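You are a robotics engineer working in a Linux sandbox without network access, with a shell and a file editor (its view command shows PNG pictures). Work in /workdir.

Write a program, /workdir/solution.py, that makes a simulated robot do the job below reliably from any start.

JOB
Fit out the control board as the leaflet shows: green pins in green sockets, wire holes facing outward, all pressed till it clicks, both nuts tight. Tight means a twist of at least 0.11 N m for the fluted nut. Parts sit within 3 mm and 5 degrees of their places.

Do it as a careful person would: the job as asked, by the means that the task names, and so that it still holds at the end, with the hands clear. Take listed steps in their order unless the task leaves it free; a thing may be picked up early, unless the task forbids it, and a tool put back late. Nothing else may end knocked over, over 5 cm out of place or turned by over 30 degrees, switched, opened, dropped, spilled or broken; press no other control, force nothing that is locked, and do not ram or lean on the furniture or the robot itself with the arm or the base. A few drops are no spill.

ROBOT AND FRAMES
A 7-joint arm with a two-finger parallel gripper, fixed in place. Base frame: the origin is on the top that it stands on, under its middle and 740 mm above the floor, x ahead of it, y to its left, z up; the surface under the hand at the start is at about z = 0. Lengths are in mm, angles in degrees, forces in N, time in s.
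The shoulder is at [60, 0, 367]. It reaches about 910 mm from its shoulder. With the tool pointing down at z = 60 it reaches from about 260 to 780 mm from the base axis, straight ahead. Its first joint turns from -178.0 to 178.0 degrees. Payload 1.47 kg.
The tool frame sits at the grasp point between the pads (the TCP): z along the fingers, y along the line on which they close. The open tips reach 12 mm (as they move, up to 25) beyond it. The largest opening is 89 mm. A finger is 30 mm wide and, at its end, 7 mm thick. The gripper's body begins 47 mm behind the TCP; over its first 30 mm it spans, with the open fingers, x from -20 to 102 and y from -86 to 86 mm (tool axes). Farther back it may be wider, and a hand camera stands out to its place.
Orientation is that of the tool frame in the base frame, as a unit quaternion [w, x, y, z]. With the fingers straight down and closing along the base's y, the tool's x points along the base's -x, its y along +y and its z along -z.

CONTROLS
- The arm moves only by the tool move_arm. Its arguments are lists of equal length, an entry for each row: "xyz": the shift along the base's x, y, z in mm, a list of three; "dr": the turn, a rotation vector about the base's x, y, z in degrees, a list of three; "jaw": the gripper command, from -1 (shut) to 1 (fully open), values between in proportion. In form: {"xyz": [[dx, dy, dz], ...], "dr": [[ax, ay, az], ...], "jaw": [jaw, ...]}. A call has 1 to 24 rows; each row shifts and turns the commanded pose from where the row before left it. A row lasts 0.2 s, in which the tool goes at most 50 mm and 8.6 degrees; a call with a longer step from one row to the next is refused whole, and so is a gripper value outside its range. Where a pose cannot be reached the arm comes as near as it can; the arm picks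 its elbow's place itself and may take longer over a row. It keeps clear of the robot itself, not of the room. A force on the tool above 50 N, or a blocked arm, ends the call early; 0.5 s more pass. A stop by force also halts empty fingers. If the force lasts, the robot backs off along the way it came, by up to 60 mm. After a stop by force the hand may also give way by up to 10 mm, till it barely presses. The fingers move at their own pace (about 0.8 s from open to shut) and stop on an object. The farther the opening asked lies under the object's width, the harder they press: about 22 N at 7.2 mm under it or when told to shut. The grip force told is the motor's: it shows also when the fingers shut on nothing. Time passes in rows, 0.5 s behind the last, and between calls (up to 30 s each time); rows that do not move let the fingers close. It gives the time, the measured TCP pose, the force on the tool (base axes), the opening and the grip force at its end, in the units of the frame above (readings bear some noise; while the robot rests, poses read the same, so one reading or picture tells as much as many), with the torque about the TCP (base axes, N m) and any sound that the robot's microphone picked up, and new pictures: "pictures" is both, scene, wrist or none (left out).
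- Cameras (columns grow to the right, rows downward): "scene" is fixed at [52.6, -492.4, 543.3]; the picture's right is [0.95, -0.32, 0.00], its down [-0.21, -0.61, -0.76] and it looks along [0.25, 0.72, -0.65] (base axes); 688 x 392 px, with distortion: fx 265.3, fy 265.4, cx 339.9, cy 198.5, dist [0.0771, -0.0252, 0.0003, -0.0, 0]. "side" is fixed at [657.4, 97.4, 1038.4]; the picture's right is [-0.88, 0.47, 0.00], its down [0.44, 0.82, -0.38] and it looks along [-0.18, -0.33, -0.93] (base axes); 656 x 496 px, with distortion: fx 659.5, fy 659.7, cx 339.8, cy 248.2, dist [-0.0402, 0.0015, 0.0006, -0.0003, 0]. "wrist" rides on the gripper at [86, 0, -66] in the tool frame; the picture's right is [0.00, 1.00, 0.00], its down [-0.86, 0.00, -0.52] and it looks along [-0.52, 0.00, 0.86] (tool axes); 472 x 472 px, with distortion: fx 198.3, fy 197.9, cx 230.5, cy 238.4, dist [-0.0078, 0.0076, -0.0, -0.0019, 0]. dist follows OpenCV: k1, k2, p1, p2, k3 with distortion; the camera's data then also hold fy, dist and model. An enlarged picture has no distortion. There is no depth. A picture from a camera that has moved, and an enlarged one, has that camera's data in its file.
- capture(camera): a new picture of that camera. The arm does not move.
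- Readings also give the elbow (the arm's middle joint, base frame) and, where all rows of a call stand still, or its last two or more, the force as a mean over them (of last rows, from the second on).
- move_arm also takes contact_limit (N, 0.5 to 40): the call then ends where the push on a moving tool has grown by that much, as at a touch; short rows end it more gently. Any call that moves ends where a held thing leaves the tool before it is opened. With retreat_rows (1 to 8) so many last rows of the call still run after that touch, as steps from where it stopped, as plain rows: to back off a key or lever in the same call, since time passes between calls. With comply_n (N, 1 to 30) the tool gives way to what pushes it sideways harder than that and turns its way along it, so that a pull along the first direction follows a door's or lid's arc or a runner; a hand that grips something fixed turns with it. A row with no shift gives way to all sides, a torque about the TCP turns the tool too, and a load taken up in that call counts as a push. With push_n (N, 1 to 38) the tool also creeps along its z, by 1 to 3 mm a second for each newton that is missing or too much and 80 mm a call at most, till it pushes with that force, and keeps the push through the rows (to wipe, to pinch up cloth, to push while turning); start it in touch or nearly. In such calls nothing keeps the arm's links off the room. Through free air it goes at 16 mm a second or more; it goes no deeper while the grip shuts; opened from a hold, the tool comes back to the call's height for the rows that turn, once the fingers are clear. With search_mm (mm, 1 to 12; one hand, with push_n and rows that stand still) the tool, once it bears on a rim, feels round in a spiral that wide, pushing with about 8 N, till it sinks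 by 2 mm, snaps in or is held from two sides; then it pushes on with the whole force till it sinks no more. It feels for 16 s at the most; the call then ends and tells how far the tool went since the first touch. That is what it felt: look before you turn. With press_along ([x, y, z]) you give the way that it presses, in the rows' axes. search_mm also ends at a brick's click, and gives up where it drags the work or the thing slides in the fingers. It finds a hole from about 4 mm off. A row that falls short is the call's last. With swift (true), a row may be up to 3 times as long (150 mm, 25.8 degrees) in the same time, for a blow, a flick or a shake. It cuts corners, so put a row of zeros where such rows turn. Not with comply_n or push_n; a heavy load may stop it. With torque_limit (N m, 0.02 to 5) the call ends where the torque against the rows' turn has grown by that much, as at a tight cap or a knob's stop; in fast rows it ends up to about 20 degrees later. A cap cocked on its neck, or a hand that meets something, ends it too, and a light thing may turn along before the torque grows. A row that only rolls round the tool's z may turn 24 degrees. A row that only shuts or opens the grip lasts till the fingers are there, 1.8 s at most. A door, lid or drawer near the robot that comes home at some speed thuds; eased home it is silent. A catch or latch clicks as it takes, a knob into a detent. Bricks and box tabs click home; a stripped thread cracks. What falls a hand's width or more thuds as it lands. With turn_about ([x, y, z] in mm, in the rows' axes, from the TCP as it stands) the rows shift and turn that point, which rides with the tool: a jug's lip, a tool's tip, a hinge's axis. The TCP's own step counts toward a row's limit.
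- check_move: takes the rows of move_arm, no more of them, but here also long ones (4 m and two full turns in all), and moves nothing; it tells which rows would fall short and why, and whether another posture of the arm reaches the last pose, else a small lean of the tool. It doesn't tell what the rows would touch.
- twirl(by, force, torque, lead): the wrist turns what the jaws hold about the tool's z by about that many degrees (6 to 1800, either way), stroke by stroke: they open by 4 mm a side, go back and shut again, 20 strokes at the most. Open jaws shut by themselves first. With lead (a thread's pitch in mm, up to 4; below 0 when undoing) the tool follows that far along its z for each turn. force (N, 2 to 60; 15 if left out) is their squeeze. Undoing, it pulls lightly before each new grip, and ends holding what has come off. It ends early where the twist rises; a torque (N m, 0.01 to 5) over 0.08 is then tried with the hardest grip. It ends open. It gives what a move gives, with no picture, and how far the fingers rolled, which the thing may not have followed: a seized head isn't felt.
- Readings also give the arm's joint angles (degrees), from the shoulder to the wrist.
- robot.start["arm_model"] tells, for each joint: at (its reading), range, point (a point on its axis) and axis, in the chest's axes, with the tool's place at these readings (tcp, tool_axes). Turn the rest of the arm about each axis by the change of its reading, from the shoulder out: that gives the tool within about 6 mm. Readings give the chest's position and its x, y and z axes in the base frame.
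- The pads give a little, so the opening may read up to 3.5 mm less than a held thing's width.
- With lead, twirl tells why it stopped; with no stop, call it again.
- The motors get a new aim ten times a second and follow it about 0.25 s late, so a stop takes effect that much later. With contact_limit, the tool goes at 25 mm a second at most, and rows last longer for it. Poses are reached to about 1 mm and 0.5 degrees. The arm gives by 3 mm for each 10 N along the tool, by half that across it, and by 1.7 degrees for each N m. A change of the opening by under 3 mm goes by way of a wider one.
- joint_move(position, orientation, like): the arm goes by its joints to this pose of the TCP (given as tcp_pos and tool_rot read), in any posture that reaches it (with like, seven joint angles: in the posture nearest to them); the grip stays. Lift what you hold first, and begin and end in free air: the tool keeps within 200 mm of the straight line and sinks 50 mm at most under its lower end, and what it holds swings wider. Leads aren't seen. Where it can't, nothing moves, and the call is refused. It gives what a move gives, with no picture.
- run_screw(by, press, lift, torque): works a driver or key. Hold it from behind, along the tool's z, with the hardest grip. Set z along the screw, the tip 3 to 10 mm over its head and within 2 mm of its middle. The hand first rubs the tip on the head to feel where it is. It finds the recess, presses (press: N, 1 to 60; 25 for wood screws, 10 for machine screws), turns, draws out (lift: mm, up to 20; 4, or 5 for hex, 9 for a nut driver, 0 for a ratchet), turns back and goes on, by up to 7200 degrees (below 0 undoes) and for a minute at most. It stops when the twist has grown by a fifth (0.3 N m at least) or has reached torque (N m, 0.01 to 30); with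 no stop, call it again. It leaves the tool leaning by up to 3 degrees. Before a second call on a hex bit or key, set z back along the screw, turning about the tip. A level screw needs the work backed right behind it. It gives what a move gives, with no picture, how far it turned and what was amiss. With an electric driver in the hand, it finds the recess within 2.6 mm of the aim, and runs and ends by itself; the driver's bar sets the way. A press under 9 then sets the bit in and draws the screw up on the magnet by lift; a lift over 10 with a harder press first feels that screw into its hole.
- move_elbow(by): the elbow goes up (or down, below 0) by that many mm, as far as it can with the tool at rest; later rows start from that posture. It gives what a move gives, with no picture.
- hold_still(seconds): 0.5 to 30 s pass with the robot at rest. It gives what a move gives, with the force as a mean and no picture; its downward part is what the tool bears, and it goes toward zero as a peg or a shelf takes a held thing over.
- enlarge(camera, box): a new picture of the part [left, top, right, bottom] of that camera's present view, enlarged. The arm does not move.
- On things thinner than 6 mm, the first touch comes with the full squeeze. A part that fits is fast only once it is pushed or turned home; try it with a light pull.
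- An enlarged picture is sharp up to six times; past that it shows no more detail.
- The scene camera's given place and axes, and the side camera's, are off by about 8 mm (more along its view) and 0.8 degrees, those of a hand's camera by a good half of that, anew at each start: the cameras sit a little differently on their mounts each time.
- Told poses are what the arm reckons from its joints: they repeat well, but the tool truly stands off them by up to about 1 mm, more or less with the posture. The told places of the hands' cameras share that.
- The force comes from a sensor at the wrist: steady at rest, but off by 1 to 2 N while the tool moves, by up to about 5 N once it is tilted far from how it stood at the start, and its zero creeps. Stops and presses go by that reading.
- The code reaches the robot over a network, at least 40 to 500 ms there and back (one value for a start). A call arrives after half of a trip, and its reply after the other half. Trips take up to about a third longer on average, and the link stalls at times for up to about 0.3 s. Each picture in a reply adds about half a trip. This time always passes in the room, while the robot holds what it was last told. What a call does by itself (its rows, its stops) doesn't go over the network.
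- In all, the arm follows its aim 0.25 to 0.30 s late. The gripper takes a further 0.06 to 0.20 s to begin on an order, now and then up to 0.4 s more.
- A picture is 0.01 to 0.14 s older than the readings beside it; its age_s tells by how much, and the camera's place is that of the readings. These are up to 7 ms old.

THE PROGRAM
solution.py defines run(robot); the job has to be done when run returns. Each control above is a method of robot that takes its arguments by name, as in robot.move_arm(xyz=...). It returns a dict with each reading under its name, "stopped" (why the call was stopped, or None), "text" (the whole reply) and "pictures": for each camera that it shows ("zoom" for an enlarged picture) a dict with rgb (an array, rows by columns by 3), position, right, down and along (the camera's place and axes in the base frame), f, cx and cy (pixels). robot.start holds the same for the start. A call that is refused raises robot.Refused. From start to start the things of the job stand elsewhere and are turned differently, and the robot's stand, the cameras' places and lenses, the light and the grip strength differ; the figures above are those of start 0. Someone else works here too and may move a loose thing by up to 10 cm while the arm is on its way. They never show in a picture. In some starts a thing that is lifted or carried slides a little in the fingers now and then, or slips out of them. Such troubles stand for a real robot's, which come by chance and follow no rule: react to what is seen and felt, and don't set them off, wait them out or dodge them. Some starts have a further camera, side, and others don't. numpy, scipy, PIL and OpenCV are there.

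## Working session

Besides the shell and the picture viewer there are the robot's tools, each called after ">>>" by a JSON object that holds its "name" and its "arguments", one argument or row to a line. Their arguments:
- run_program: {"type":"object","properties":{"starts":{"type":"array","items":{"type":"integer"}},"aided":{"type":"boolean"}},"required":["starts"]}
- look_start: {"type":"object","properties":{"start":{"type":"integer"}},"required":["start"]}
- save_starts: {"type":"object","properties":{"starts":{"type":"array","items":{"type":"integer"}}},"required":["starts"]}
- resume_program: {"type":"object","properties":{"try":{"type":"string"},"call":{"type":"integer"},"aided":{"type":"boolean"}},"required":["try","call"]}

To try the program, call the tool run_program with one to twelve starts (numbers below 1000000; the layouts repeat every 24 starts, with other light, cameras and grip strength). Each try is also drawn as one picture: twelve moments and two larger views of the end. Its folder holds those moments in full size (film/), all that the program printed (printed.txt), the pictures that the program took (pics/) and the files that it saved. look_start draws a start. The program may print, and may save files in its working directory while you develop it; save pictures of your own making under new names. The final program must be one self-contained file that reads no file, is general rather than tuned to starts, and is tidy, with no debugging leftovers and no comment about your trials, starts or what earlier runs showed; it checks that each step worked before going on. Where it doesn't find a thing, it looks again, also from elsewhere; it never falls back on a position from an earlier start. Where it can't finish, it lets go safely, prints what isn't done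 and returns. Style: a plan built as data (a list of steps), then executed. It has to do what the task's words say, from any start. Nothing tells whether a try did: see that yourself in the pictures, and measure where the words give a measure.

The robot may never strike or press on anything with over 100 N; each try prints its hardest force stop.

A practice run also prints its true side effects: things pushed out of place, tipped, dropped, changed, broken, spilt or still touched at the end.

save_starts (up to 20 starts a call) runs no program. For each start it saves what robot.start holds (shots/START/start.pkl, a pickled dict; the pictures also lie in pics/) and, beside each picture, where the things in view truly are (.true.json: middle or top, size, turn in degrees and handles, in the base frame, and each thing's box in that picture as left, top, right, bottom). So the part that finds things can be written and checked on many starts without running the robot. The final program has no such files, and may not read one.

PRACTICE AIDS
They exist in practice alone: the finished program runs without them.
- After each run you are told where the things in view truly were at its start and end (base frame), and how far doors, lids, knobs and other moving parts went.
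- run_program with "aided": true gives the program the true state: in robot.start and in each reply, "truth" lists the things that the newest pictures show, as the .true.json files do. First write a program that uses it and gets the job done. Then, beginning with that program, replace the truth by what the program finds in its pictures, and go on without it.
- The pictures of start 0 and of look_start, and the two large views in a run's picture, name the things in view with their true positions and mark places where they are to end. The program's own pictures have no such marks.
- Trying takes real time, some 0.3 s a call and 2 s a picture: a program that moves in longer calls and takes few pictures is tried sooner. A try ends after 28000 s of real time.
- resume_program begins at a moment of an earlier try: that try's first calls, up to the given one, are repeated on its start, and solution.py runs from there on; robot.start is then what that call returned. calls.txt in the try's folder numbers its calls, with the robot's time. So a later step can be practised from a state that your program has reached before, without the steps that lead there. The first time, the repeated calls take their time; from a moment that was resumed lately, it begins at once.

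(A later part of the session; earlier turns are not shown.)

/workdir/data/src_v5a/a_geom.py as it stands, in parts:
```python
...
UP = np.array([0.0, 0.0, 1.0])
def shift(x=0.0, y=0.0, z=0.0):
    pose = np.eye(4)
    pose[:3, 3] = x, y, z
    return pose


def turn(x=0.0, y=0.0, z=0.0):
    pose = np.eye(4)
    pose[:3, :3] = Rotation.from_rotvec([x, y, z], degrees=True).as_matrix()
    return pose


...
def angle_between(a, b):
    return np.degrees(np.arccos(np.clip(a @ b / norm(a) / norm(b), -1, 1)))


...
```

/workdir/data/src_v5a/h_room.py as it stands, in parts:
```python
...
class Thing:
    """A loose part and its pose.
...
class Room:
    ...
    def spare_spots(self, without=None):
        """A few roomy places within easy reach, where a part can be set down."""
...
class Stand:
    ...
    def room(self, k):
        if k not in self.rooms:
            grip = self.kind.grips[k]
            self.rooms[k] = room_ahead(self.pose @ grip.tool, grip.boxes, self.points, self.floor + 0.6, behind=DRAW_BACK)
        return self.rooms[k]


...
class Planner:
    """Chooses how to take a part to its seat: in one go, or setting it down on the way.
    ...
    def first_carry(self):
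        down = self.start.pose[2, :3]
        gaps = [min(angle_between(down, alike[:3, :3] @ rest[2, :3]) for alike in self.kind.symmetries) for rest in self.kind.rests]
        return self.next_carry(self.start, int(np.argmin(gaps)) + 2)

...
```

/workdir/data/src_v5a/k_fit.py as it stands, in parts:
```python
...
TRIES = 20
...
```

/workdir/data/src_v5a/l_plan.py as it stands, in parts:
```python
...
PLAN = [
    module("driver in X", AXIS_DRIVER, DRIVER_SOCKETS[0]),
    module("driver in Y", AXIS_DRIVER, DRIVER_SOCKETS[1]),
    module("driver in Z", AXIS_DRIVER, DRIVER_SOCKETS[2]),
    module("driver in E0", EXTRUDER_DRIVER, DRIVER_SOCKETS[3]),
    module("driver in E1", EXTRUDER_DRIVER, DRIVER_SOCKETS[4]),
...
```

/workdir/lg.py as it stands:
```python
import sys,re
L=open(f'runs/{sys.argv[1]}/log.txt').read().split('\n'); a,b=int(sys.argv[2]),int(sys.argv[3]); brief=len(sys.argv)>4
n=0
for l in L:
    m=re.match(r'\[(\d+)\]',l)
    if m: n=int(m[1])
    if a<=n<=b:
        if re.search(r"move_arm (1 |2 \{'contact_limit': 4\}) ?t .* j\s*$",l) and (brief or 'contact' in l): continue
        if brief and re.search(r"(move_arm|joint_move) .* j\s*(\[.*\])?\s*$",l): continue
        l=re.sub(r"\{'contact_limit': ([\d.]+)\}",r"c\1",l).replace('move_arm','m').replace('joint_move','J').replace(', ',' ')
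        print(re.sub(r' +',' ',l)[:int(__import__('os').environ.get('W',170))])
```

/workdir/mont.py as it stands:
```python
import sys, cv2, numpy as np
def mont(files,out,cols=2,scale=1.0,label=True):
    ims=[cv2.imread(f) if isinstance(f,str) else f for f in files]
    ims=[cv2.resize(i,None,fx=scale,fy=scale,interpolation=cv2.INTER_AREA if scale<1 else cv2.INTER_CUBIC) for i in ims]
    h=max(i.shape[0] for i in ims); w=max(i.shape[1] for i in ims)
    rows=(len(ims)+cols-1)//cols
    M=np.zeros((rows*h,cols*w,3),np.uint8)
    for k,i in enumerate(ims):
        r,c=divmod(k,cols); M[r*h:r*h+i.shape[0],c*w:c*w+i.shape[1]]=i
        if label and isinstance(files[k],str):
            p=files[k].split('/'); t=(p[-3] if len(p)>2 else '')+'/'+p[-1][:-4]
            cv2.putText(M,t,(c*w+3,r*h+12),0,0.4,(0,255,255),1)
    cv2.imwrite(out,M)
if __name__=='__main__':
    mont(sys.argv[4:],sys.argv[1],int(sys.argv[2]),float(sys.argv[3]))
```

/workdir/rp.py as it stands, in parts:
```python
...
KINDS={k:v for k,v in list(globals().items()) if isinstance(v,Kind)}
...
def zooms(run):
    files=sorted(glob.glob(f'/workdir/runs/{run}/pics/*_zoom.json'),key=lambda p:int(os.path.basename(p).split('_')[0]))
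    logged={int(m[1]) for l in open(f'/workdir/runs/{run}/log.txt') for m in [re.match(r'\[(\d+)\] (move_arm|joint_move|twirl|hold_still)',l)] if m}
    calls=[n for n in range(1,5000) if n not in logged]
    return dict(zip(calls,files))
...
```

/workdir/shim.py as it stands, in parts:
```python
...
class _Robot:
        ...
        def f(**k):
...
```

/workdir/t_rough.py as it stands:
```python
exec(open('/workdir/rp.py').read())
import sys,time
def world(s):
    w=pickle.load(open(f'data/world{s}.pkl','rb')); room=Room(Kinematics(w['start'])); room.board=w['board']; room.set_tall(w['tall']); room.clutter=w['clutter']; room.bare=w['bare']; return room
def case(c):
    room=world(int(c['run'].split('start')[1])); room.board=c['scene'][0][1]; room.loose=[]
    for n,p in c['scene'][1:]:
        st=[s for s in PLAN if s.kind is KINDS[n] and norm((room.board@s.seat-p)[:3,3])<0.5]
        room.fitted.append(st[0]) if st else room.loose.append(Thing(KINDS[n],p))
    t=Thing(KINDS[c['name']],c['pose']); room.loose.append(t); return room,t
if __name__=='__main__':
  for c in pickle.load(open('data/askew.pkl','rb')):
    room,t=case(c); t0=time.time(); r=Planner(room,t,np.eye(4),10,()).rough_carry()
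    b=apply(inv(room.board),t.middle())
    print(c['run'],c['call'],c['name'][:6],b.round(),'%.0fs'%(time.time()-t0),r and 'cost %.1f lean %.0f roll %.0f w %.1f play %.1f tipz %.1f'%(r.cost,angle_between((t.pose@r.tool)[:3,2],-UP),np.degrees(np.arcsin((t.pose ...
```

>>> {"name": "run_program", "arguments": {
  "starts": [3,0,4],
  "aided": true
}}

```text
start 3: the program ran to its end; ended at 554 s after 333 calls; force stops 0; side effects: none; picture: runs/025_start3/film.png
truly, at the start (base frame, mm): control board middle [450.0, -263.0, 31.0], turned 180.0 degrees; tall spacer middle [745.0, -56.0, 16.0], turned -43.0 degrees; tall spacer middle [662.0, -25.0, 16.0], turned 107.0 degrees; fan bracket middle [285.0, -295.0, 7.0], turned -92.0 degrees; axis driver middle [389.0, -68.0, 11.0], turned -94.0 degrees; axis driver middle [577.0, -180.0, 11.0], turned -178.0 degrees; axis driver middle [577.0, -63.0, 11.0], turned 75.0 degrees; extruder driver middle [651.0, -303.0, 11.0], turned 71.0 degrees; extruder driver middle [496.0, -76.0, 11.0], turned 54.0 degrees; radio module middle [547.0, 41.0, 7.0], turned 166.0 degrees; terminal block middle [330.0, -310.0, 12.0], turned -88.0 degrees; terminal block middle [216.0, -327.0, 12.0], turned -118.0 degrees; terminal block middle [334.0, -49.0, 12.0], turned -90.0 degrees; flat fuse middle [289.0, -141.0, 5.0], turned -88.0 degrees; flat fuse middle [138.0, -333.0, 3.0], turned 139.0 degrees; fluted nut middle [266.0, -104.0, 6.0], turned 131.0 degrees
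truly, at the end (base frame, mm): control board middle [450.0, -263.0, 31.0], turned -180.0 degrees; tall spacer middle [745.0, -56.0, 16.0], turned -43.0 degrees; tall spacer middle [662.0, -25.0, 16.0], turned 107.0 degrees; fan bracket middle [285.0, -295.0, 7.0], turned -92.0 degrees; axis driver middle [389.0, -68.0, 11.0], turned -94.0 degrees; axis driver middle [639.0, -114.0, 11.0], turned 175.0 degrees; axis driver middle [577.0, -63.0, 11.0], turned 75.0 degrees; extruder driver middle [651.0, -303.0, 11.0], turned 71.0 degrees; extruder driver middle [496.0, -76.0, 11.0], turned 54.0 degrees; radio module middle [547.0, 41.0, 7.0], turned 166.0 degrees; terminal block middle [524.0, -202.0, 28.0], turned 180.0 degrees; terminal block middle [216.0, -327.0, 12.0], turned -118.0 degrees; terminal block middle [464.0, -202.0, 28.0], turned -180.0 degrees; flat fuse middle [434.0, -200.0, 28.0], turned 6.0 degrees; flat fuse middle [410.0, -201.0, 28.0], turned 3.0 degrees; fluted nut middle [266.0, -104.0, 6.0], turned 131.0 degrees
fuse in 15A: no blue fuse was found that can be taken
fuse in 15A: the hand was stopped: stopped in row 5: the force on the tool changed by as much as was asked; the commanded pose now lies on the row's line, as far along as the tool got
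fuse in 15A: no blue fuse was found that can be taken
real 361

start 0: the program ran to its end; ended at 8464 s after 2569 calls; force stops 0; side effects: none; picture: runs/025_start0/film.png
truly, at the start (base frame, mm): control board middle [455.0, -267.0, 31.0], turned 176.0 degrees; tall spacer middle [569.0, -123.0, 16.0], turned 70.0 degrees; tall spacer middle [766.0, -412.0, 16.0], turned -148.0 degrees; fan bracket middle [285.0, -295.0, 7.0], turned -92.0 degrees; axis driver middle [648.0, -263.0, 11.0], turned 144.0 degrees; axis driver middle [646.0, -83.0, 11.0], turned 150.0 degrees; axis driver middle [710.0, -171.0, 11.0], turned 11.0 degrees; extruder driver middle [649.0, -199.0, 11.0], turned -46.0 degrees; extruder driver middle [329.0, -57.0, 11.0], turned -19.0 degrees; radio module middle [593.0, -348.0, 7.0], turned 104.0 degrees; terminal block middle [112.0, -177.0, 12.0], turned -62.0 degrees; terminal block middle [482.0, -72.0, 12.0], turned 101.0 degrees; terminal block middle [292.0, -45.0, 12.0], turned -133.0 degrees; flat fuse middle [217.0, -253.0, 3.0], turned -57.0 degrees; flat fuse middle [410.0, -84.0, 3.0], turned -171.0 degrees; fluted nut middle [126.0, -321.0, 6.0], turned -53.0 degrees
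truly, at the end (base frame, mm): control board middle [454.0, -267.0, 31.0], turned 176.0 degrees; tall spacer middle [569.0, -123.0, 16.0], turned 70.0 degrees; tall spacer middle [766.0, -412.0, 16.0], turned -148.0 degrees; fan bracket middle [285.0, -295.0, 7.0], turned -92.0 degrees; axis driver middle [568.0, -24.0, 8.0], turned 84.0 degrees; axis driver middle [509.0, -261.0, 29.0], turned 176.0 degrees; axis driver middle [482.0, -259.0, 29.0], turned 176.0 degrees; extruder driver middle [428.0, -255.0, 29.0], turned 176.0 degrees; extruder driver middle [329.0, -57.0, 11.0], turned -19.0 degrees; radio module middle [441.0, -291.0, 14.0], turned 83.0 degrees; terminal block middle [112.0, -177.0, 12.0], turned -62.0 degrees; terminal block middle [533.0, -212.0, 28.0], turned 176.0 degrees; terminal block middle [473.0, -207.0, 28.0], turned 176.0 degrees; flat fuse middle [443.0, -206.0, 27.0], turned -4.0 degrees; flat fuse middle [410.0, -84.0, 3.0], turned -171.0 degrees; fluted nut middle [126.0, -321.0, 6.0], turned -53.0 degrees
driver in Y: the axis driver has slipped out of the fingers
driver in E0: the extruder driver has slipped out of the fingers
terminal block in IN: the green terminal block has slipped out of the fingers
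fuse in 15A: the blue fuse has slipped out of the fingers
radio module: the radio module has slipped out of the fingers
radio module: no radio module was found that can be taken
radio module: no radio module was found that can be taken
radio module: no radio module was found that can be taken
radio module: no radio module was found that can be taken
radio module: no radio module was found that can be taken
radio module: no radio module was found that can be taken
radio module: no radio module was found that can be taken
radio module: no radio module was found that can be taken
radio module: no radio module was found that can be taken
radio module: no radio module was found that can be taken
radio module: no radio module was found that can be taken
radio module: no radio module was found that can be taken
radio module: no radio module was found that can be taken
radio module: no radio module was found that can be taken
radio module: no radio module was found that can be taken
radio module: no radio module was found that can be taken
radio module: no radio module was found that can be taken
radio module: no radio module was found that can be taken
radio module: no radio module was found that can be taken
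NOT DONE radio module failed 20 times
real 10455

start 4: the program ran to its end; ended at 9772 s after 3443 calls; force stops 0; side effects: none; picture: runs/025_start4/film.png
truly, at the start (base frame, mm): control board middle [450.0, -263.0, 31.0], turned 180.0 degrees; tall spacer middle [522.0, -92.0, 16.0], turned 18.0 degrees; tall spacer middle [661.0, -312.0, 16.0], turned -108.0 degrees; fan bracket middle [303.0, -291.0, 7.0], turned -89.0 degrees; axis driver middle [542.0, -138.0, 11.0], turned 53.0 degrees; axis driver middle [619.0, -255.0, 11.0], turned 81.0 degrees; axis driver middle [461.0, -384.0, 11.0], turned 25.0 degrees; extruder driver middle [689.0, -181.0, 11.0], turned -78.0 degrees; extruder driver middle [624.0, -364.0, 11.0], turned -35.0 degrees; radio module middle [760.0, -198.0, 7.0], turned 105.0 degrees; terminal block middle [415.0, -112.0, 12.0], turned 104.0 degrees; terminal block middle [569.0, -101.0, 12.0], turned -28.0 degrees; terminal block middle [248.0, -103.0, 12.0], turned -6.0 degrees; flat fuse middle [478.0, -91.0, 3.0], turned -108.0 degrees; flat fuse middle [347.0, -112.0, 3.0], turned 67.0 degrees; fluted nut middle [217.0, -260.0, 6.0], turned -113.0 degrees
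truly, at the end (base frame, mm): control board middle [450.0, -263.0, 31.0], turned 180.0 degrees; tall spacer middle [522.0, -92.0, 16.0], turned 18.0 degrees; tall spacer middle [661.0, -312.0, 16.0], turned -108.0 degrees; fan bracket middle [303.0, -291.0, 7.0], turned -89.0 degrees; axis driver middle [504.0, -253.0, 29.0], turned -179.0 degrees; axis driver middle [450.0, -253.0, 29.0], turned -180.0 degrees; axis driver middle [447.0, 10.0, 10.0], turned -93.0 degrees; extruder driver middle [530.0, 6.0, 11.0], turned -177.0 degrees; extruder driver middle [396.0, -253.0, 29.0], turned -180.0 degrees; radio module middle [594.0, -239.0, 11.0], turned -154.0 degrees; terminal block middle [494.0, -202.0, 28.0], turned 180.0 degrees; terminal block middle [524.0, -202.0, 28.0], turned 180.0 degrees; terminal block middle [464.0, -202.0, 28.0], turned 180.0 degrees; flat fuse middle [478.0, -91.0, 3.0], turned -108.0 degrees; flat fuse middle [410.0, -203.0, 27.0], turned 180.0 degrees; fluted nut middle [217.0, -260.0, 6.0], turned -113.0 degrees
en
driver in E1: no extruder driver was found that can be taken
driver in E1: no extruder driver was found that can be taken
driver in E1: no extruder driver was found that can be taken
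driver in E1: no extruder driver was found that can be taken
driver in E1: no extruder driver was found that can be taken
driver in E1: no extruder driver was found that can be taken
driver in E1: no extruder driver was found that can be taken
driver in E1: no extruder driver was found that can be taken
driver in E1: no extruder driver was found that can be taken
driver in E1: the fingers did not close on the extruder driver as planned
driver in E1: the extruder driver did not come up with the hand
driver in E1: the fingers did not close on the extruder driver as planned
driver in E1: the fingers did not close on the extruder driver as planned
terminal block in HOT: the orange terminal block is not where it was expected
terminal block in HOT: the orange terminal block has slipped out of the fingers
terminal block in HOT: the hand was stopped: stopped in row 6: the force on the tool changed by as much as was asked; the commanded pose now lies on the row's line, as far along as the tool got
fuse in 10A: the red fuse has slipped out of the fingers
fuse in 10A: the part stands too high
radio module: the radio module has slipped out of the fingers
radio module: no radio module was found that can be taken
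radio module: no radio module was found that can be taken
radio module: no radio module was found that can be taken
radio module: no radio module was found that can be taken
radio module: no radio module was found that can be taken
radio module: no radio module was found that can be taken
radio module: no radio module was found that can be taken
radio module: no radio module was found that can be taken
radio module: no radio module was found that can be taken
radio module: no radio module was found that can be taken
radio module: no radio module was found that can be taken
radio module: no radio module was found that can be taken
radio module: no radio module was found that can be taken
radio module: no radio module was found that can be taken
radio module: no radio module was found that can be taken
radio module: the radio module is not where it was expected
radio module: no radio module was found that can be taken
radio module: no radio module was found that can be taken
radio module: no radio module was found that can be taken
NOT DONE radio module failed 20 times
real 11818
```

```bash
cd /workdir
cp -r src data/src_v5a; for r in 025_start0 025_start4; do echo $r; grep -E "DROPPED|drag_clear|choose |DONE|attempt TROUBLE|-- seek|lay_aside" runs/$r/log.txt | grep -v "choose TROUBLE" | cut -c1-130 | awk '{k=$0; sub(/^\[[0-9]+\] /,"",k); if (k ~ /no radio/) next; print}' | head -75; done
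```

```text
025_start0
[3] -- choose driver in X: at [645.4  -83.56  11.51] lean 0/0 w 13.9 cost 0.3  0s
[31] -- attempt DONE driver in X 31s
[31] -- choose driver in Y: at [ 646.96 -263.48   11.49] lean 0/0 w 13.9 cost 0.3  0s
[51] DROPPED axis driver at [ 492.73 -264.9    95.24]
[53] !! attempt TROUBLE the axis driver has slipped out of the fingers
[66] -- seek axis driver 17s
[66] -- choose driver in Y: at [ 453.02 -288.51   23.58] lean 32/None w 10.3 cost -1.6 ROUGH 2s
[87] -- lay_aside  8s
[92] -- seek axis driver 4s
[92] -- choose driver in Y: at [ 708.7  -171.41   11.47] lean 0/0 w 8.9 cost 0.5  5s
[121] -- attempt DONE driver in Y 67s
[121] -- choose driver in E0: at [ 647.85 -199.98   11.49] lean 0/0 w 8.9 cost 0.3  0s
[140] DROPPED extruder driver at [ 443.48 -302.37   95.31]
[142] !! attempt TROUBLE the extruder driver has slipped out of the fingers
[155] -- seek extruder driver 19s
[155] -- choose driver in E0: at [ 522.7  -293.09   25.36] lean 15/None w 9.5 cost -2.5 ROUGH 2s
[178] -- lay_aside  14s
[183] -- seek extruder driver 4s
[183] -- choose driver in E0: at [448.33  22.69  11.5 ] lean 0/0 w 13.9 cost 0.5  0s
[210] -- attempt DONE driver in E0 75s
[210] -- choose terminal block in IN: at [481.17 -73.31  12.09] lean 0/0 w 11.9 cost 0.2  0s
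[228] DROPPED green terminal block at [ 460.91 -216.82   95.27]
[230] !! attempt TROUBLE the green terminal block has slipped out of the fingers
[243] -- seek green terminal block 11s
[243] -- choose terminal block in IN: at [ 468.34 -227.43   22.25] lean 0/None w 15.6 cost -3.2 ROUGH 2s
[265] -- lay_aside  12s
[270] -- seek green terminal block 3s
[270] -- choose terminal block in IN: at [461.33   8.65   6.51] lean 30/60 w 15.4 cost 3.7 STAGE 0s
[298] -- choose terminal block in IN: at [459.48   9.09  12.1 ] lean 0/0 w 15.4 cost 0.3  0s
[343] -- attempt DONE terminal block in IN 112s
[343] -- choose terminal block in HOT: at [291.99 -45.42  12.1 ] lean 15/15 w 11.9 cost 0.5  0s
[372] -- attempt DONE terminal block in HOT 37s
[372] -- choose fuse in 15A: at [ 216.71 -253.63    2.99] lean 0/0 w 18.8 cost 1.0 STAGE 0s
[391] DROPPED blue fuse at [ 434.66 -199.81   95.31]
[394] !! attempt TROUBLE the blue fuse has slipped out of the fingers
[403] -- seek blue fuse 3s
[403] -- choose fuse in 15A: at [ 432.27 -151.38    3.01] lean 0/0 w 18.8 cost 0.8 STAGE 0s
[428] -- choose fuse in 15A: at [ 534.14 -212.43   42.52] lean 60/30 w 18.8 cost 3.9  0s
[479] -- attempt DONE fuse in 15A 92s
[497] -- attempt DONE terminal block in HOT 19s
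[515] -- attempt DONE fuse in 15A 20s
[515] -- choose radio module: at [ 592.32 -348.91    7.18] lean 0/0 w 24.9 cost 0.8  0s
[533] DROPPED radio module at [ 474.91 -275.58   95.36]
[535] !! attempt TROUBLE the radio module has slipped out of the fingers
[639] -- seek radio module 472s
[742] -- seek radio module 478s
[840] -- seek radio module 498s
[954] -- seek radio module 460s
[1068] -- seek radio module 448s
[1179] -- seek radio module 487s
[1290] -- seek radio module 503s
[1396] -- seek radio module 462s
[1506] -- seek radio module 438s
[1603] -- seek radio module 403s
[1603] -- drag_clear [ 373.2  -267.85    7.2 ] 0s
[1707] -- seek radio module 580s
[1818] -- seek radio module 437s
[1926] -- seek radio module 539s
[2030] -- seek radio module 575s
[2130] -- seek radio module 579s
[2240] -- seek radio module 592s
[2356] -- seek radio module 628s
[2460] -- seek radio module 589s
[2567] -- seek radio module 558s
025_start4
[3] -- choose driver in X: at [ 540.94 -137.27   11.49] lean 0/0 w 13.9 cost 0.5  0s
[32] -- attempt DONE driver in X 32s
[32] -- choose driver in Z: at [ 459.9  -382.67   11.5 ] lean 15/15 w 8.9 cost 0.8  0s
[49] DROPPED axis driver at [ 482.49 -283.81   95.39]
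[51] !! attempt TROUBLE the axis driver has slipped out of the fingers
[64] -- seek axis driver 18s
[64] -- choose driver in Z: at [ 467.23 -218.75   27.35] lean 0/None w 17.0 cost -3.0 ROUGH 2s
[87] -- lay_aside  12s
[92] -- seek axis driver 4s
[92] -- choose driver in Z: at [ 618.89 -254.62   11.51] lean 0/0 w 13.9 cost 0.4  7s
[121] -- attempt DONE driver in Z 75s
[121] -- choose driver in E1: at [ 688.4  -180.41   11.5 ] lean 0/0 w 8.9 cost 0.3  0s
[140] DROPPED extruder driver at [ 461.75 -298.62   95.35]
[142] !! attempt TROUBLE the extruder driver has slipped out of the fingers
[159] -- seek extruder driver 20s
[170] -- drag_clear [ 518.42 -286.24   20.47] 23s
[170] !! attempt TROUBLE no extruder driver was found that can be taken
[183] -- seek extruder driver 16s
[193] -- drag_clear [ 514.04 -285.59   17.96] 19s
[193] !! attempt TROUBLE no extruder driver was found that can be taken
[206] -- seek extruder driver 18s
[217] -- drag_clear [ 513.41 -285.06   18.46] 17s
[217] !! attempt TROUBLE no extruder driver was found that can be taken
[230] -- seek extruder driver 17s
[241] -- drag_clear [ 513.37 -284.9    19.06] 18s
[241] !! attempt TROUBLE no extruder driver was found that can be taken
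[254] -- seek extruder driver 16s
[265] -- drag_clear [ 514.06 -284.94   20.12] 20s
[265] !! attempt TROUBLE no extruder driver was found that can be taken
[278] -- seek extruder driver 17s
[289] -- drag_clear [ 513.8  -285.7    17.61] 21s
[289] !! attempt TROUBLE no extruder driver was found that can be taken
[302] -- seek extruder driver 17s
[313] -- drag_clear [ 514.   -284.72   20.24] 22s
[313] !! attempt TROUBLE no extruder driver was found that can be taken
[326] -- seek extruder driver 18s
[337] -- drag_clear [ 514.28 -284.87   19.13] 23s
[337] !! attempt TROUBLE no extruder driver was found that can be taken
[350] -- seek extruder driver 17s
[361] -- drag_clear [ 513.46 -284.99   18.53] 20s
[361] !! attempt TROUBLE no extruder driver was found that can be taken
[374] -- seek extruder driver 18s
[384] -- drag_clear [ 513.52 -285.44   20.85] 15s
[384] !! attempt TROUBLE no extruder driver was found that can be taken
[401] -- seek extruder driver 20s
[412] -- drag_clear [ 506.14 -287.22   18.44] 19s
[412] !! attempt TROUBLE no extruder driver was found that can be taken
[425] -- seek extruder driver 17s
[425] -- choose driver in E1: at [ 506.42 -285.58   17.76] lean 15/None w 17.8 cost -0.1 ROUGH 3s
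[436] !! attempt TROUBLE the fingers did not close on the extruder driver as planned
[442] -- choose driver in E1: at [ 507.3  -285.96   17.7 ] lean 15/None w 17.8 cost -0.2 ROUGH 3s
[455] !! attempt TROUBLE the extruder driver did not come up with the hand
[470] -- seek extruder driver 17s
[488] -- attempt DONE driver in X 19s
[488] -- choose driver in E1: at [ 508.1  -285.21   18.78] lean 30/None w 20.6 cost -1.8 ROUGH 2s
[493] -- choose driver in E1: at [ 508.82 -286.31   21.36] lean 0/None w 17.8 cost -0.9 ROUGH 2s
[505] !! attempt TROUBLE the fingers did not close on the extruder driver as planned
[511] -- choose driver in E1: at [ 509.27 -282.7    21.24] lean 30/None w 20.5 cost -1.0 ROUGH 3s
[516] -- choose driver in E1: at [ 508.92 -286.26   21.08] lean 25/None w 21.3 cost -0.4 ROUGH 3s
[529] !! attempt TROUBLE the fingers did not close on the extruder driver as planned
[535] -- choose driver in E1: at [ 510.45 -283.42   20.78] lean 15/None w 17.5 cost 0.5 ROUGH 4s
[540] -- choose driver in E1: at [ 506.6  -286.88   20.45] lean 19/None w 20.7 cost -1.4 ROUGH 2s
[563] -- lay_aside  15s
[568] -- seek extruder driver 5s
[568] -- choose driver in E1: at [ 624.1  -363.22   11.48] lean 0/0 w 8.9 cost 0.6  134s
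[598] -- attempt DONE driver in E1 236s
[615] -- attempt DONE driver in X 15s
[615] -- choose terminal block in IN: at [ 567.31 -100.01   12.09] lean 0/0 w 15.4 cost 0.4  0s
[661] -- attempt DONE terminal block in IN 42s
[661] -- choose terminal block in BED: at [ 415.14 -111.28   12.09] lean 0/0 w 11.9 cost 0.2  0s
[706] -- attempt DONE terminal block in BED 45s
[706] -- choose terminal block in HOT: at [ 247.47 -103.58   12.09] lean 15/15 w 11.9 cost 0.7  0s
[712] !! attempt TROUBLE the orange terminal block is not where it was expected
[729] -- seek orange terminal block 5s
[729] -- choose terminal block in HOT: at [277.93 -14.06   6.49] lean 60/30 w 15.4 cost 3.7  0s
```

```bash
cd /workdir && awk '/DROPPED radio/{f=1} f' runs/025_start4/log.txt | grep -E "DROPPED|RADIO|choose |drag|-- seek" | cut -c1-170 | head -24; echo; awk '/DROPPED radio/{f=1} f' runs/025_start4/log.txt | grep -E "RADIO" | awk '{split($0,a,"q "); split(a[2],b," "); if (b[1]+0.3*b[3]>0.5) print}' | cut -c1-170 | head -20;  echo; awk '/DROPPED radio/{f=1} f' runs/025_start0/log.txt | grep -E "RADIO" | cut -c1-170 | head -14; W=170 python3 lg.py 025_start4 730 1100 b | grep -E "choose |DONE|attempt TROUBLE|DROPP|height_seen|heard" | cut -c1-170 | head -50
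```

```text
[1066] DROPPED radio module at [ 471.36 -298.64   95.34]
[1081]   search RADIO 6 at [479.44 163.47   7.2 ] yaw -91 tilt 0 q 0.16 a 0.18 1.2s
[1082]   search RADIO 6 at [414.78 169.55   7.21] yaw -111 tilt 180 q 0.15 a 0.41 1.2s
[1083]   search RADIO 6 at [444.54   9.14  11.52] yaw -95 tilt 70 q 0.43 a -0.12 1.1s
[1092]   search RADIO 6 at [ 474.61 -237.17   11.52] yaw -171 tilt 70 q 0.05 a 0.42 1.2s
[1092]   askew RADIO at [ 475.39 -240.44   32.31] tilt 81 q 0.09 a 0.33 10.1s TRUE axis driver d [-25.39 -12.56  -3.31] yaw -180.0 tilt 0
[1093]   search RADIO 6 at [ 426.33 -238.93   11.53] yaw 62 tilt 70 q 0.14 a 0.31 1.1s
[1093]   askew RADIO at [ 435.29 -239.24   37.99] tilt 78 q 0.10 a 0.07 10.1s TRUE axis driver d [ 14.71 -13.76  -8.99] yaw -180.0 tilt 0
[1094]   search RADIO 6 at [ 504.2  -266.51   11.53] yaw -180 tilt 70 q 0.19 a 0.40 1.4s
[1094]   askew RADIO at [ 503.44 -264.87   38.91] tilt 98 q 0.43 a 0.10 10.8s TRUE axis driver d [ 0.56 11.87 -9.91] yaw -179.0 tilt 0
[1098]   search RADIO 6 at [ 128.99 -773.27   11.53] yaw 3 tilt 70 q 0.00 a -0.15 1.1s
[1099]   search RADIO 6 at [ 147.38 -756.07   11.53] yaw -171 tilt 70 q 0.00 a -0.11 1.1s
[1100]   search RADIO 6 at [ 130.38 -773.82   11.53] yaw -177 tilt 70 q 0.00 a -0.09 1.0s
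[1100]   askew RADIO at [ 129.17 -770.46   12.6 ] tilt 55 q 0.00 a -0.15 7.2s TRUE fan bracket d [173.83 479.46  -5.6 ] yaw -89.0 tilt 0
[1101]   search RADIO 6 at [ 148.85 -756.73   11.53] yaw -174 tilt 70 q 0.00 a -0.10 1.1s
[1101]   askew RADIO at [ 146.13 -760.45   14.21] tilt 84 q 0.00 a -0.15 7.1s TRUE fan bracket d [156.87 469.45  -7.21] yaw -89.0 tilt 0
[1105]   search RADIO 6 at [ 364.41 -325.37    7.2 ] yaw -165 tilt 0 q 0.01 a 0.24 1.0s
[1106]   search RADIO 6 at [ 474.53 -255.24   11.53] yaw 99 tilt 70 q 0.08 a 0.25 1.0s
[1106]   askew RADIO at [ 467.76 -256.01   38.89] tilt 102 q 0.21 a 0.13 7.6s TRUE axis driver d [-17.76   3.01  -9.89] yaw -180.0 tilt 0
[1107]   search RADIO 6 at [ 435.72 -290.92    7.2 ] yaw 85 tilt 0 q 0.39 a 0.15 0.9s
[1107]   askew RADIO at [ 439.29 -266.14   35.98] tilt 111 q 0.30 a -0.16 7.3s TRUE control board d [10.71  3.14 -4.98] yaw 180.0 tilt 0
[1108]   search RADIO 6 at [  60.99 -483.83   11.53] yaw -21 tilt 70 q 0.10 a 0.21 1.0s
[1108]   askew RADIO at [  53.21 -494.07   11.68] tilt 34 q 0.08 a 0.25 6.9s TRUE fluted nut d [163.79 234.07  -5.68] yaw -113.0 tilt 0
[1112]   search RADIO 6 at [ 593.14 -237.09   11.52] yaw -152 tilt 70 q 0.59 a 0.04 0.9s

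[1112]   search RADIO 6 at [ 593.14 -237.09   11.52] yaw -152 tilt 70 q 0.59 a 0.04 0.9s
[1115]   search RADIO 6 at [ 593.15 -237.16   11.53] yaw -152 tilt 70 q 0.59 a 0.05 0.9s
[1115]   askew RADIO at [ 592.06 -233.22   14.73] tilt 86 q 0.56 a 0.17 6.3s TRUE radio module d [ 1.94 -5.78 -3.73] yaw -154.0 tilt 67
[1249]   search RADIO 6 at [ 593.37 -237.25   11.53] yaw -152 tilt 70 q 0.59 a 0.03 1.0s
[1251]   search RADIO 6 at [ 593.3  -237.3    11.53] yaw -152 tilt 70 q 0.60 a 0.03 1.0s
[1256]   search RADIO 6 at [ 594.98 -236.98   11.53] yaw -153 tilt 70 q 0.46 a 0.27 1.0s
[1374]   search RADIO 6 at [ 593.08 -236.91   11.53] yaw -152 tilt 70 q 0.58 a 0.03 0.8s
[1376]   search RADIO 6 at [ 496.97 -253.06    8.8 ] yaw 114 tilt 90 q 0.55 a 0.49 0.9s
[1377]   search RADIO 6 at [ 593.03 -237.06   11.53] yaw -152 tilt 70 q 0.58 a 0.05 0.9s
[1506]   search RADIO 6 at [ 593.18 -237.31   11.53] yaw -152 tilt 70 q 0.59 a 0.04 1.0s
[1509]   search RADIO 6 at [ 593.26 -237.3    11.53] yaw -152 tilt 70 q 0.60 a 0.02 1.2s
[1509]   askew RADIO at [ 592.32 -233.42   14.58] tilt 86 q 0.53 a 0.14 7.1s TRUE radio module d [ 1.68 -5.58 -3.58] yaw -154.0 tilt 67
[1513]   search RADIO 6 at [ 594.98 -237.18   11.53] yaw -154 tilt 70 q 0.45 a 0.29 1.2s
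[1517]   askew RADIO at [ 594.68 -237.8    11.48] tilt 67 q 0.51 a 0.20 7.6s TRUE radio module d [-0.68 -1.2  -0.48] yaw -154.0 tilt 67
[1638]   search RADIO 6 at [ 484.32 -290.36    7.2 ] yaw 86 tilt 0 q 0.44 a 0.21 1.1s
[1642]   search RADIO 6 at [ 593.15 -237.39   11.53] yaw -152 tilt 70 q 0.60 a 0.04 1.1s
[1645]   search RADIO 6 at [ 593.13 -237.4    11.53] yaw -152 tilt 70 q 0.60 a 0.03 1.0s
[1769]   search RADIO 6 at [ 592.98 -237.17   11.53] yaw -152 tilt 70 q 0.59 a 0.03 0.9s
[1770]   askew RADIO at [ 502.86 -259.78   41.2 ] tilt 91 q 0.72 a -0.43 7.0s TRUE axis driver d [  1.14   6.78 -12.2 ] yaw -179.0 tilt 0
[1771]   search RADIO 6 at [ 593.05 -237.19   11.53] yaw -152 tilt 70 q 0.60 a 0.03 0.9s

[544]   search RADIO 6 at [ 407.13 -343.67    7.2 ] yaw 84 tilt 0 q 0.00 a -1.00 0.9s
[549]   search RADIO 6 at [ 366.49 -112.82   11.52] yaw -89 tilt 70 q 0.10 a 0.06 1.4s
[549]   askew RADIO at [ 374.22 -116.35   25.4 ] tilt 107 q 0.25 a 0.14 9.1s TRUE flat fuse d [ 35.78  32.35 -22.4 ] yaw -171.0 tilt 90
[550]   search RADIO 6 at [ 454.39 -246.26   11.53] yaw 176 tilt 70 q 0.23 a 0.37 1.2s
[550]   askew RADIO at [ 453.82 -253.08   36.55] tilt 92 q 0.10 a 0.14 10.0s TRUE control board d [  0.18 -13.92  -5.55] yaw 176.0 tilt 0
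[551]   search RADIO 6 at [ 455.56 -258.64   11.53] yaw -158 tilt 70 q 0.03 a 0.13 1.0s
[551]   askew RADIO at [ 452.38 -252.75   36.87] tilt 96 q 0.13 a 0.16 11.1s TRUE control board d [  1.62 -14.25  -5.87] yaw 176.0 tilt 0
[556]   search RADIO 6 at [ 463.56 -236.93    7.2 ] yaw 99 tilt 0 q 0.00 a -1.00 0.9s
[556]   askew RADIO at [ 474.66 -249.91   34.58] tilt 44 q 0.12 a 0.25 10.0s TRUE axis driver d [ 7.34 -9.09 -5.58] yaw 176.0 tilt 0
[557]   search RADIO 6 at [ 506.44 -271.26   11.53] yaw 178 tilt 70 q 0.29 a 0.40 1.4s
[557]   askew RADIO at [ 492.34 -265.33   37.37] tilt 87 q 0.18 a -0.35 10.7s TRUE axis driver d [-10.34   6.33  -8.37] yaw 176.0 tilt 0
[558]   search RADIO 6 at [ 500.67 -192.06    7.2 ] yaw 87 tilt 0 q 0.00 a 0.46 1.3s
[558]   askew RADIO at [ 501.81 -202.98   26.12] tilt 63 q 0.32 a -0.29 9.1s TRUE terminal block d [-28.81  -4.02   1.88] yaw 176.0 tilt 0
[562]   search RADIO 6 at [ -34.18 -900.63   11.53] yaw 159 tilt 70 q 0.00 a -0.19 1.2s
[751] DROPPED orange terminal block at [ 499.69 -237.19 95.69]
[753] !! attempt TROUBLE the orange terminal block has slipped out of the fingers
[766] -- choose terminal block in HOT: at [ 479.73 -217.94 24.33] lean 0/None w 23.2 cost -2.1 ROUGH 2s
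[774] !! attempt TROUBLE the hand was stopped: stopped in row 6: the force on the tool changed by as much as was asked; the commanded pose now lies on the row's line as f
[780] -- choose terminal block in HOT: at [ 481.17 -217.96 24.4 ] lean 30/None w 13.0 cost -2.3 ROUGH 2s
[808] -- choose terminal block in HOT: at [618.05 38.87 8.2 ] lean 30/60 w 11.9 cost 3.4 STAGE 0s
[841] -- choose terminal block in HOT: at [488.6 99.72 12.1 ] lean 0/0 w 15.4 cost 0.4 0s
[878] m 24 c14 t 1650.4 [463.4 -201.5 64.1] F [0.3 0.6 2.1] w 0.0 20.0 j stopped in row 22: TOUCH {'heard': 'snap'} 
[882] -- height_seen 1.0 flip q 0.82/0.52 a 0.91/0.68 TRUE terminal block d [ 0.65 -0.28 -0.55] yaw 180.0 tilt 0 2s
[882] -- attempt DONE terminal block in HOT 133s
[882] -- choose fuse in 10A: at [ 346.3 -111.91 2.99] lean 0/0 w 18.8 cost 0.9 STAGE 0s
[900] DROPPED red fuse at [ 424.82 -240.21 95.38]
[903] !! attempt TROUBLE the red fuse has slipped out of the fingers
[921] -- choose fuse in 10A: at [ 433.38 -261.01 25.53] lean 19/None w 13.1 cost -1.4 ROUGH 2s
[949] -- choose fuse in 10A: at [610.12 42.11 3. ] lean 0/0 w 18.8 cost 0.8 STAGE 0s
[976] -- choose fuse in 10A: at [ 495.87 -201.91 42.68] lean 60/30 w 18.8 cost 3.9 0s
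[1021] m 18 c20 t 1879.9 [421.4 -204.3 60.5] F [3.5 2.3 20.2] w 0.0 19.8 j {'heard': 'snap'} 
[1025] -- height_seen 2.5 TRUE flat fuse d [ 0.48 -1.1 2.22] yaw 180.0 tilt 2 1s
[1025] !! attempt TROUBLE the part stands too high
[1047] -- height_seen 0.0 TRUE flat fuse d [ 0.65 -1.31 -0.78] yaw 180.0 tilt 1 2s
[1047] -- attempt DONE fuse in 10A 19s
[1047] -- choose radio module: at [ 759.49 -196.68 7.21] lean 15/15 w 16.6 cost 0.7 STAGE 0s
[1066] DROPPED radio module at [ 471.36 -298.64 95.34]
[1070] !! attempt TROUBLE the radio module has slipped out of the fingers
```

```bash
cd /workdir && python3 mont.py /tmp/m.png 4 0.62 runs/025_start4/v1112_s_RADIO.jpg runs/025_start4/v1256_s_RADIO.jpg runs/025_start4/v1376_s_RADIO.jpg runs/025_start4/v1517_a_RADIO.jpg $(python3 - <<'EOF'
exec(open('/workdir/rp.py').read())
for run,lo in (('025_start4',1070),('025_start0',536)):
    ws=[int(f[-8:-4]) for f in sorted(glob.glob(f'runs/{run}/w[0-9]*.pkl'))]; ws=[w for w in ws if w>lo][:2]
    for w in ws: print(zooms(run)[w][:-5]+'.png')
EOF
); awk '/DROPPED radio/{f=1} f' runs/025_start4/log.txt | grep -E "choose |drag|look_again|TROUBLE the" | cut -c1-150 | head; python3 - <<'EOF'
exec(open('/workdir/rp.py').read())
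for k,v in KINDS.items(): print(k,[round(angle_between(r[:3,2],UP)) for r in v.rests],len(v.grips))
EOF
```

```text
[1070] !! check_hold TROUBLE the radio module has slipped out of the fingers
[1070] !! set_down TROUBLE the radio module has slipped out of the fingers
[1070] !! attempt TROUBLE the radio module has slipped out of the fingers
[1200] !! choose TROUBLE no radio module was found that can be taken
[1329] !! choose TROUBLE no radio module was found that can be taken
[1457] !! choose TROUBLE no radio module was found that can be taken
[1595] !! choose TROUBLE no radio module was found that can be taken
[1725] !! choose TROUBLE no radio module was found that can be taken
[1846] !! choose TROUBLE no radio module was found that can be taken
[1975] !! choose TROUBLE no radio module was found that can be taken
AXIS_DRIVER [0, 105, 105, 108, 108, 180] 192
EXTRUDER_DRIVER [0, 105, 105, 108, 108, 180] 192
GREEN_TERMINAL [0, 90, 90, 90, 90] 96
ORANGE_TERMINAL [0, 90, 90, 90, 90] 96
BLUE_FUSE [90, 90, 180] 216
RED_FUSE [90, 90, 180] 216
RADIO [0, 70, 70, 90, 90, 180] 96
SPACER [0, 90] 288
BRACKET [0, 90, 180] 48
NUT [0, 90, 180] 240
FAN [0, 90, 180] 96
```

View /tmp/m.png

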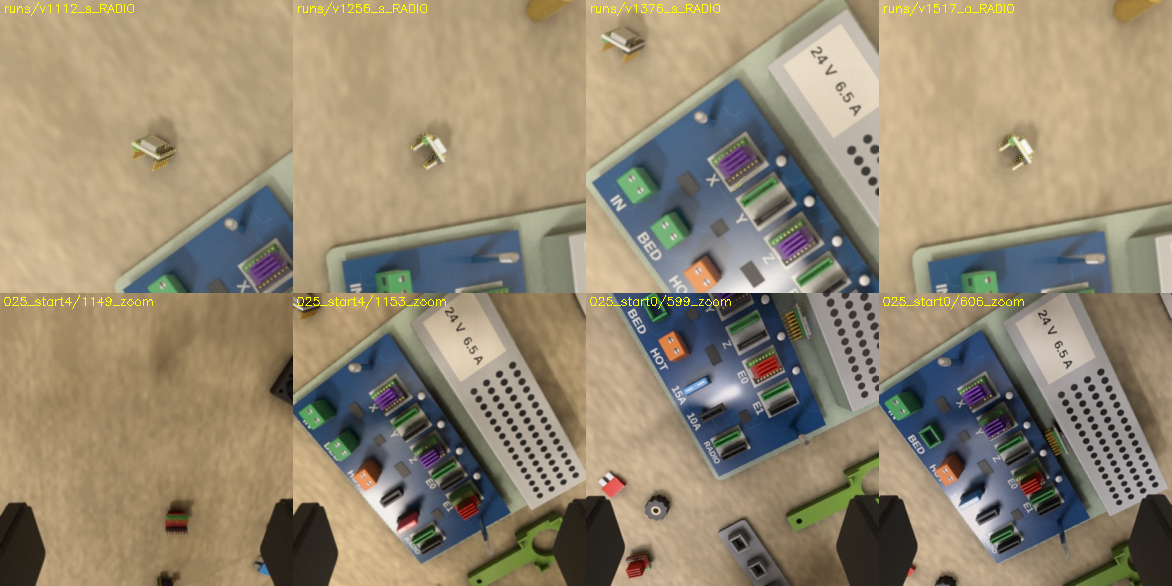

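```bash
cd /workdir && cat > t_rest.py <<'EOF'
exec(open('/workdir/t_rough.py').read().split("if __name__")[0])
import signal
def sim(room,thing,seat):
    out=''
    for n in range(5):
        t=time.time(); c=None
        for sh in (1,.6):
            c=c or Planner(room,thing,seat,sh*thing.kind.firm,()).first_carry()
            if c: break
        dt=time.time()-t
        if c is None: return out+'NONE(%.0fs)'%dt
        out+='%s%.0f/%.0fw%.0f%s%s'%('>' if n else '',angle_between((thing.pose@c.tool)[:3,2],-UP),angle_between((c.goal.pose@c.tool)[:3,2],-UP),c.width,'' if sh==1 else '*','(%.0fs)'%dt if dt>2 else '')
        thing.pose=c.goal.pose
        if c.goal.onward is None: break
    return out
def alarm(*a): raise TimeoutError
signal.signal(signal.SIGALRM,alarm)
s=int(sys.argv[1])
for k in map(int,sys.argv[2:]):
    st=PLAN[k]; room=world(s); room.fitted=PLAN[:k]; spot=room.spare_spots()[0]
    for r,rest in enumerate(st.kind.rests):
        L=[]
        for yaw in (20,140):
            t=Thing(st.kind,shift(*spot)@turn(z=yaw)@rest); room.loose=[t]; signal.alarm(25)
            try: L.append(sim(room,t,st.seat))
            except TimeoutError: L.append('SLOW')
            signal.alarm(0)
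        print(st.kind.name,r,round(angle_between(rest[:3,2],UP)),' | '.join(L),flush=True)
EOF
(OMP_NUM_THREADS=1 timeout 500 python3 t_rest.py 4 4 6 9 > /tmp/a.txt &  OMP_NUM_THREADS=1 timeout 500 python3 t_rest.py 4 10 12 13 15 16 > /tmp/b.txt; wait); cat /tmp/a.txt /tmp/b.txt
```

```text
extruder driver 0 0 0/0w9 | 0/0w14
extruder driver 1 105 NONE(15s) | NONE(14s)
extruder driver 2 105 NONE(16s) | NONE(14s)
extruder driver 3 108 NONE(13s) | NONE(12s)
extruder driver 4 108 NONE(14s) | NONE(13s)
extruder driver 5 180 SLOW | SLOW
green terminal block 0 0 0/0w12 | 0/0w12
green terminal block 1 90 60/30w12 | 60/30w12
green terminal block 2 90 60/30w12 | 60/30w12
green terminal block 3 90 60/30w15 | 60/30w15
green terminal block 4 90 60/30w15 | 60/30w15
red fuse 0 90 0/0w19>60/30w19 | 0/0w19>60/30w19
red fuse 1 90 NONE(7s) | NONE(8s)
red fuse 2 180 40/50w19>60/30w19 | 50/40w19>60/30w19
radio module 0 0 0/0w17 | 0/0w25
radio module 1 70 40/30w17>0/0w25 | 40/30w17>0/0w17
radio module 2 70 40/30w17>0/0w17 | 40/30w17>0/0w25
radio module 3 90 NONE(9s) | NONE(10s)
radio module 4 90 NONE(10s) | NONE(10s)
radio module 5 180 NONE(14s) | NONE(13s)
spacer 0 0 0/0w14 | 0/0w14
spacer 1 90 60/30w14 | 60/30w14
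fan bracket 0 0 0/0w46 | 0/0w46
fan bracket 1 90 NONE(0s) | NONE(0s)
fan bracket 2 180 NONE(8s) | NONE(8s)
fluted nut 0 0 0/0w21 | 0/0w21
fluted nut 1 90 NONE(0s) | NONE(0s)
fluted nut 2 180 SLOW | SLOW
fan 0 0 0/0w40 | 0/0w40
fan 1 90 60/30w40>0/0w40 | 30/60w40>0/0w40
fan 2 180 30/60w40>30/60w40>0/0w40 | 60/30w40>30/60w40>0/0w40
```

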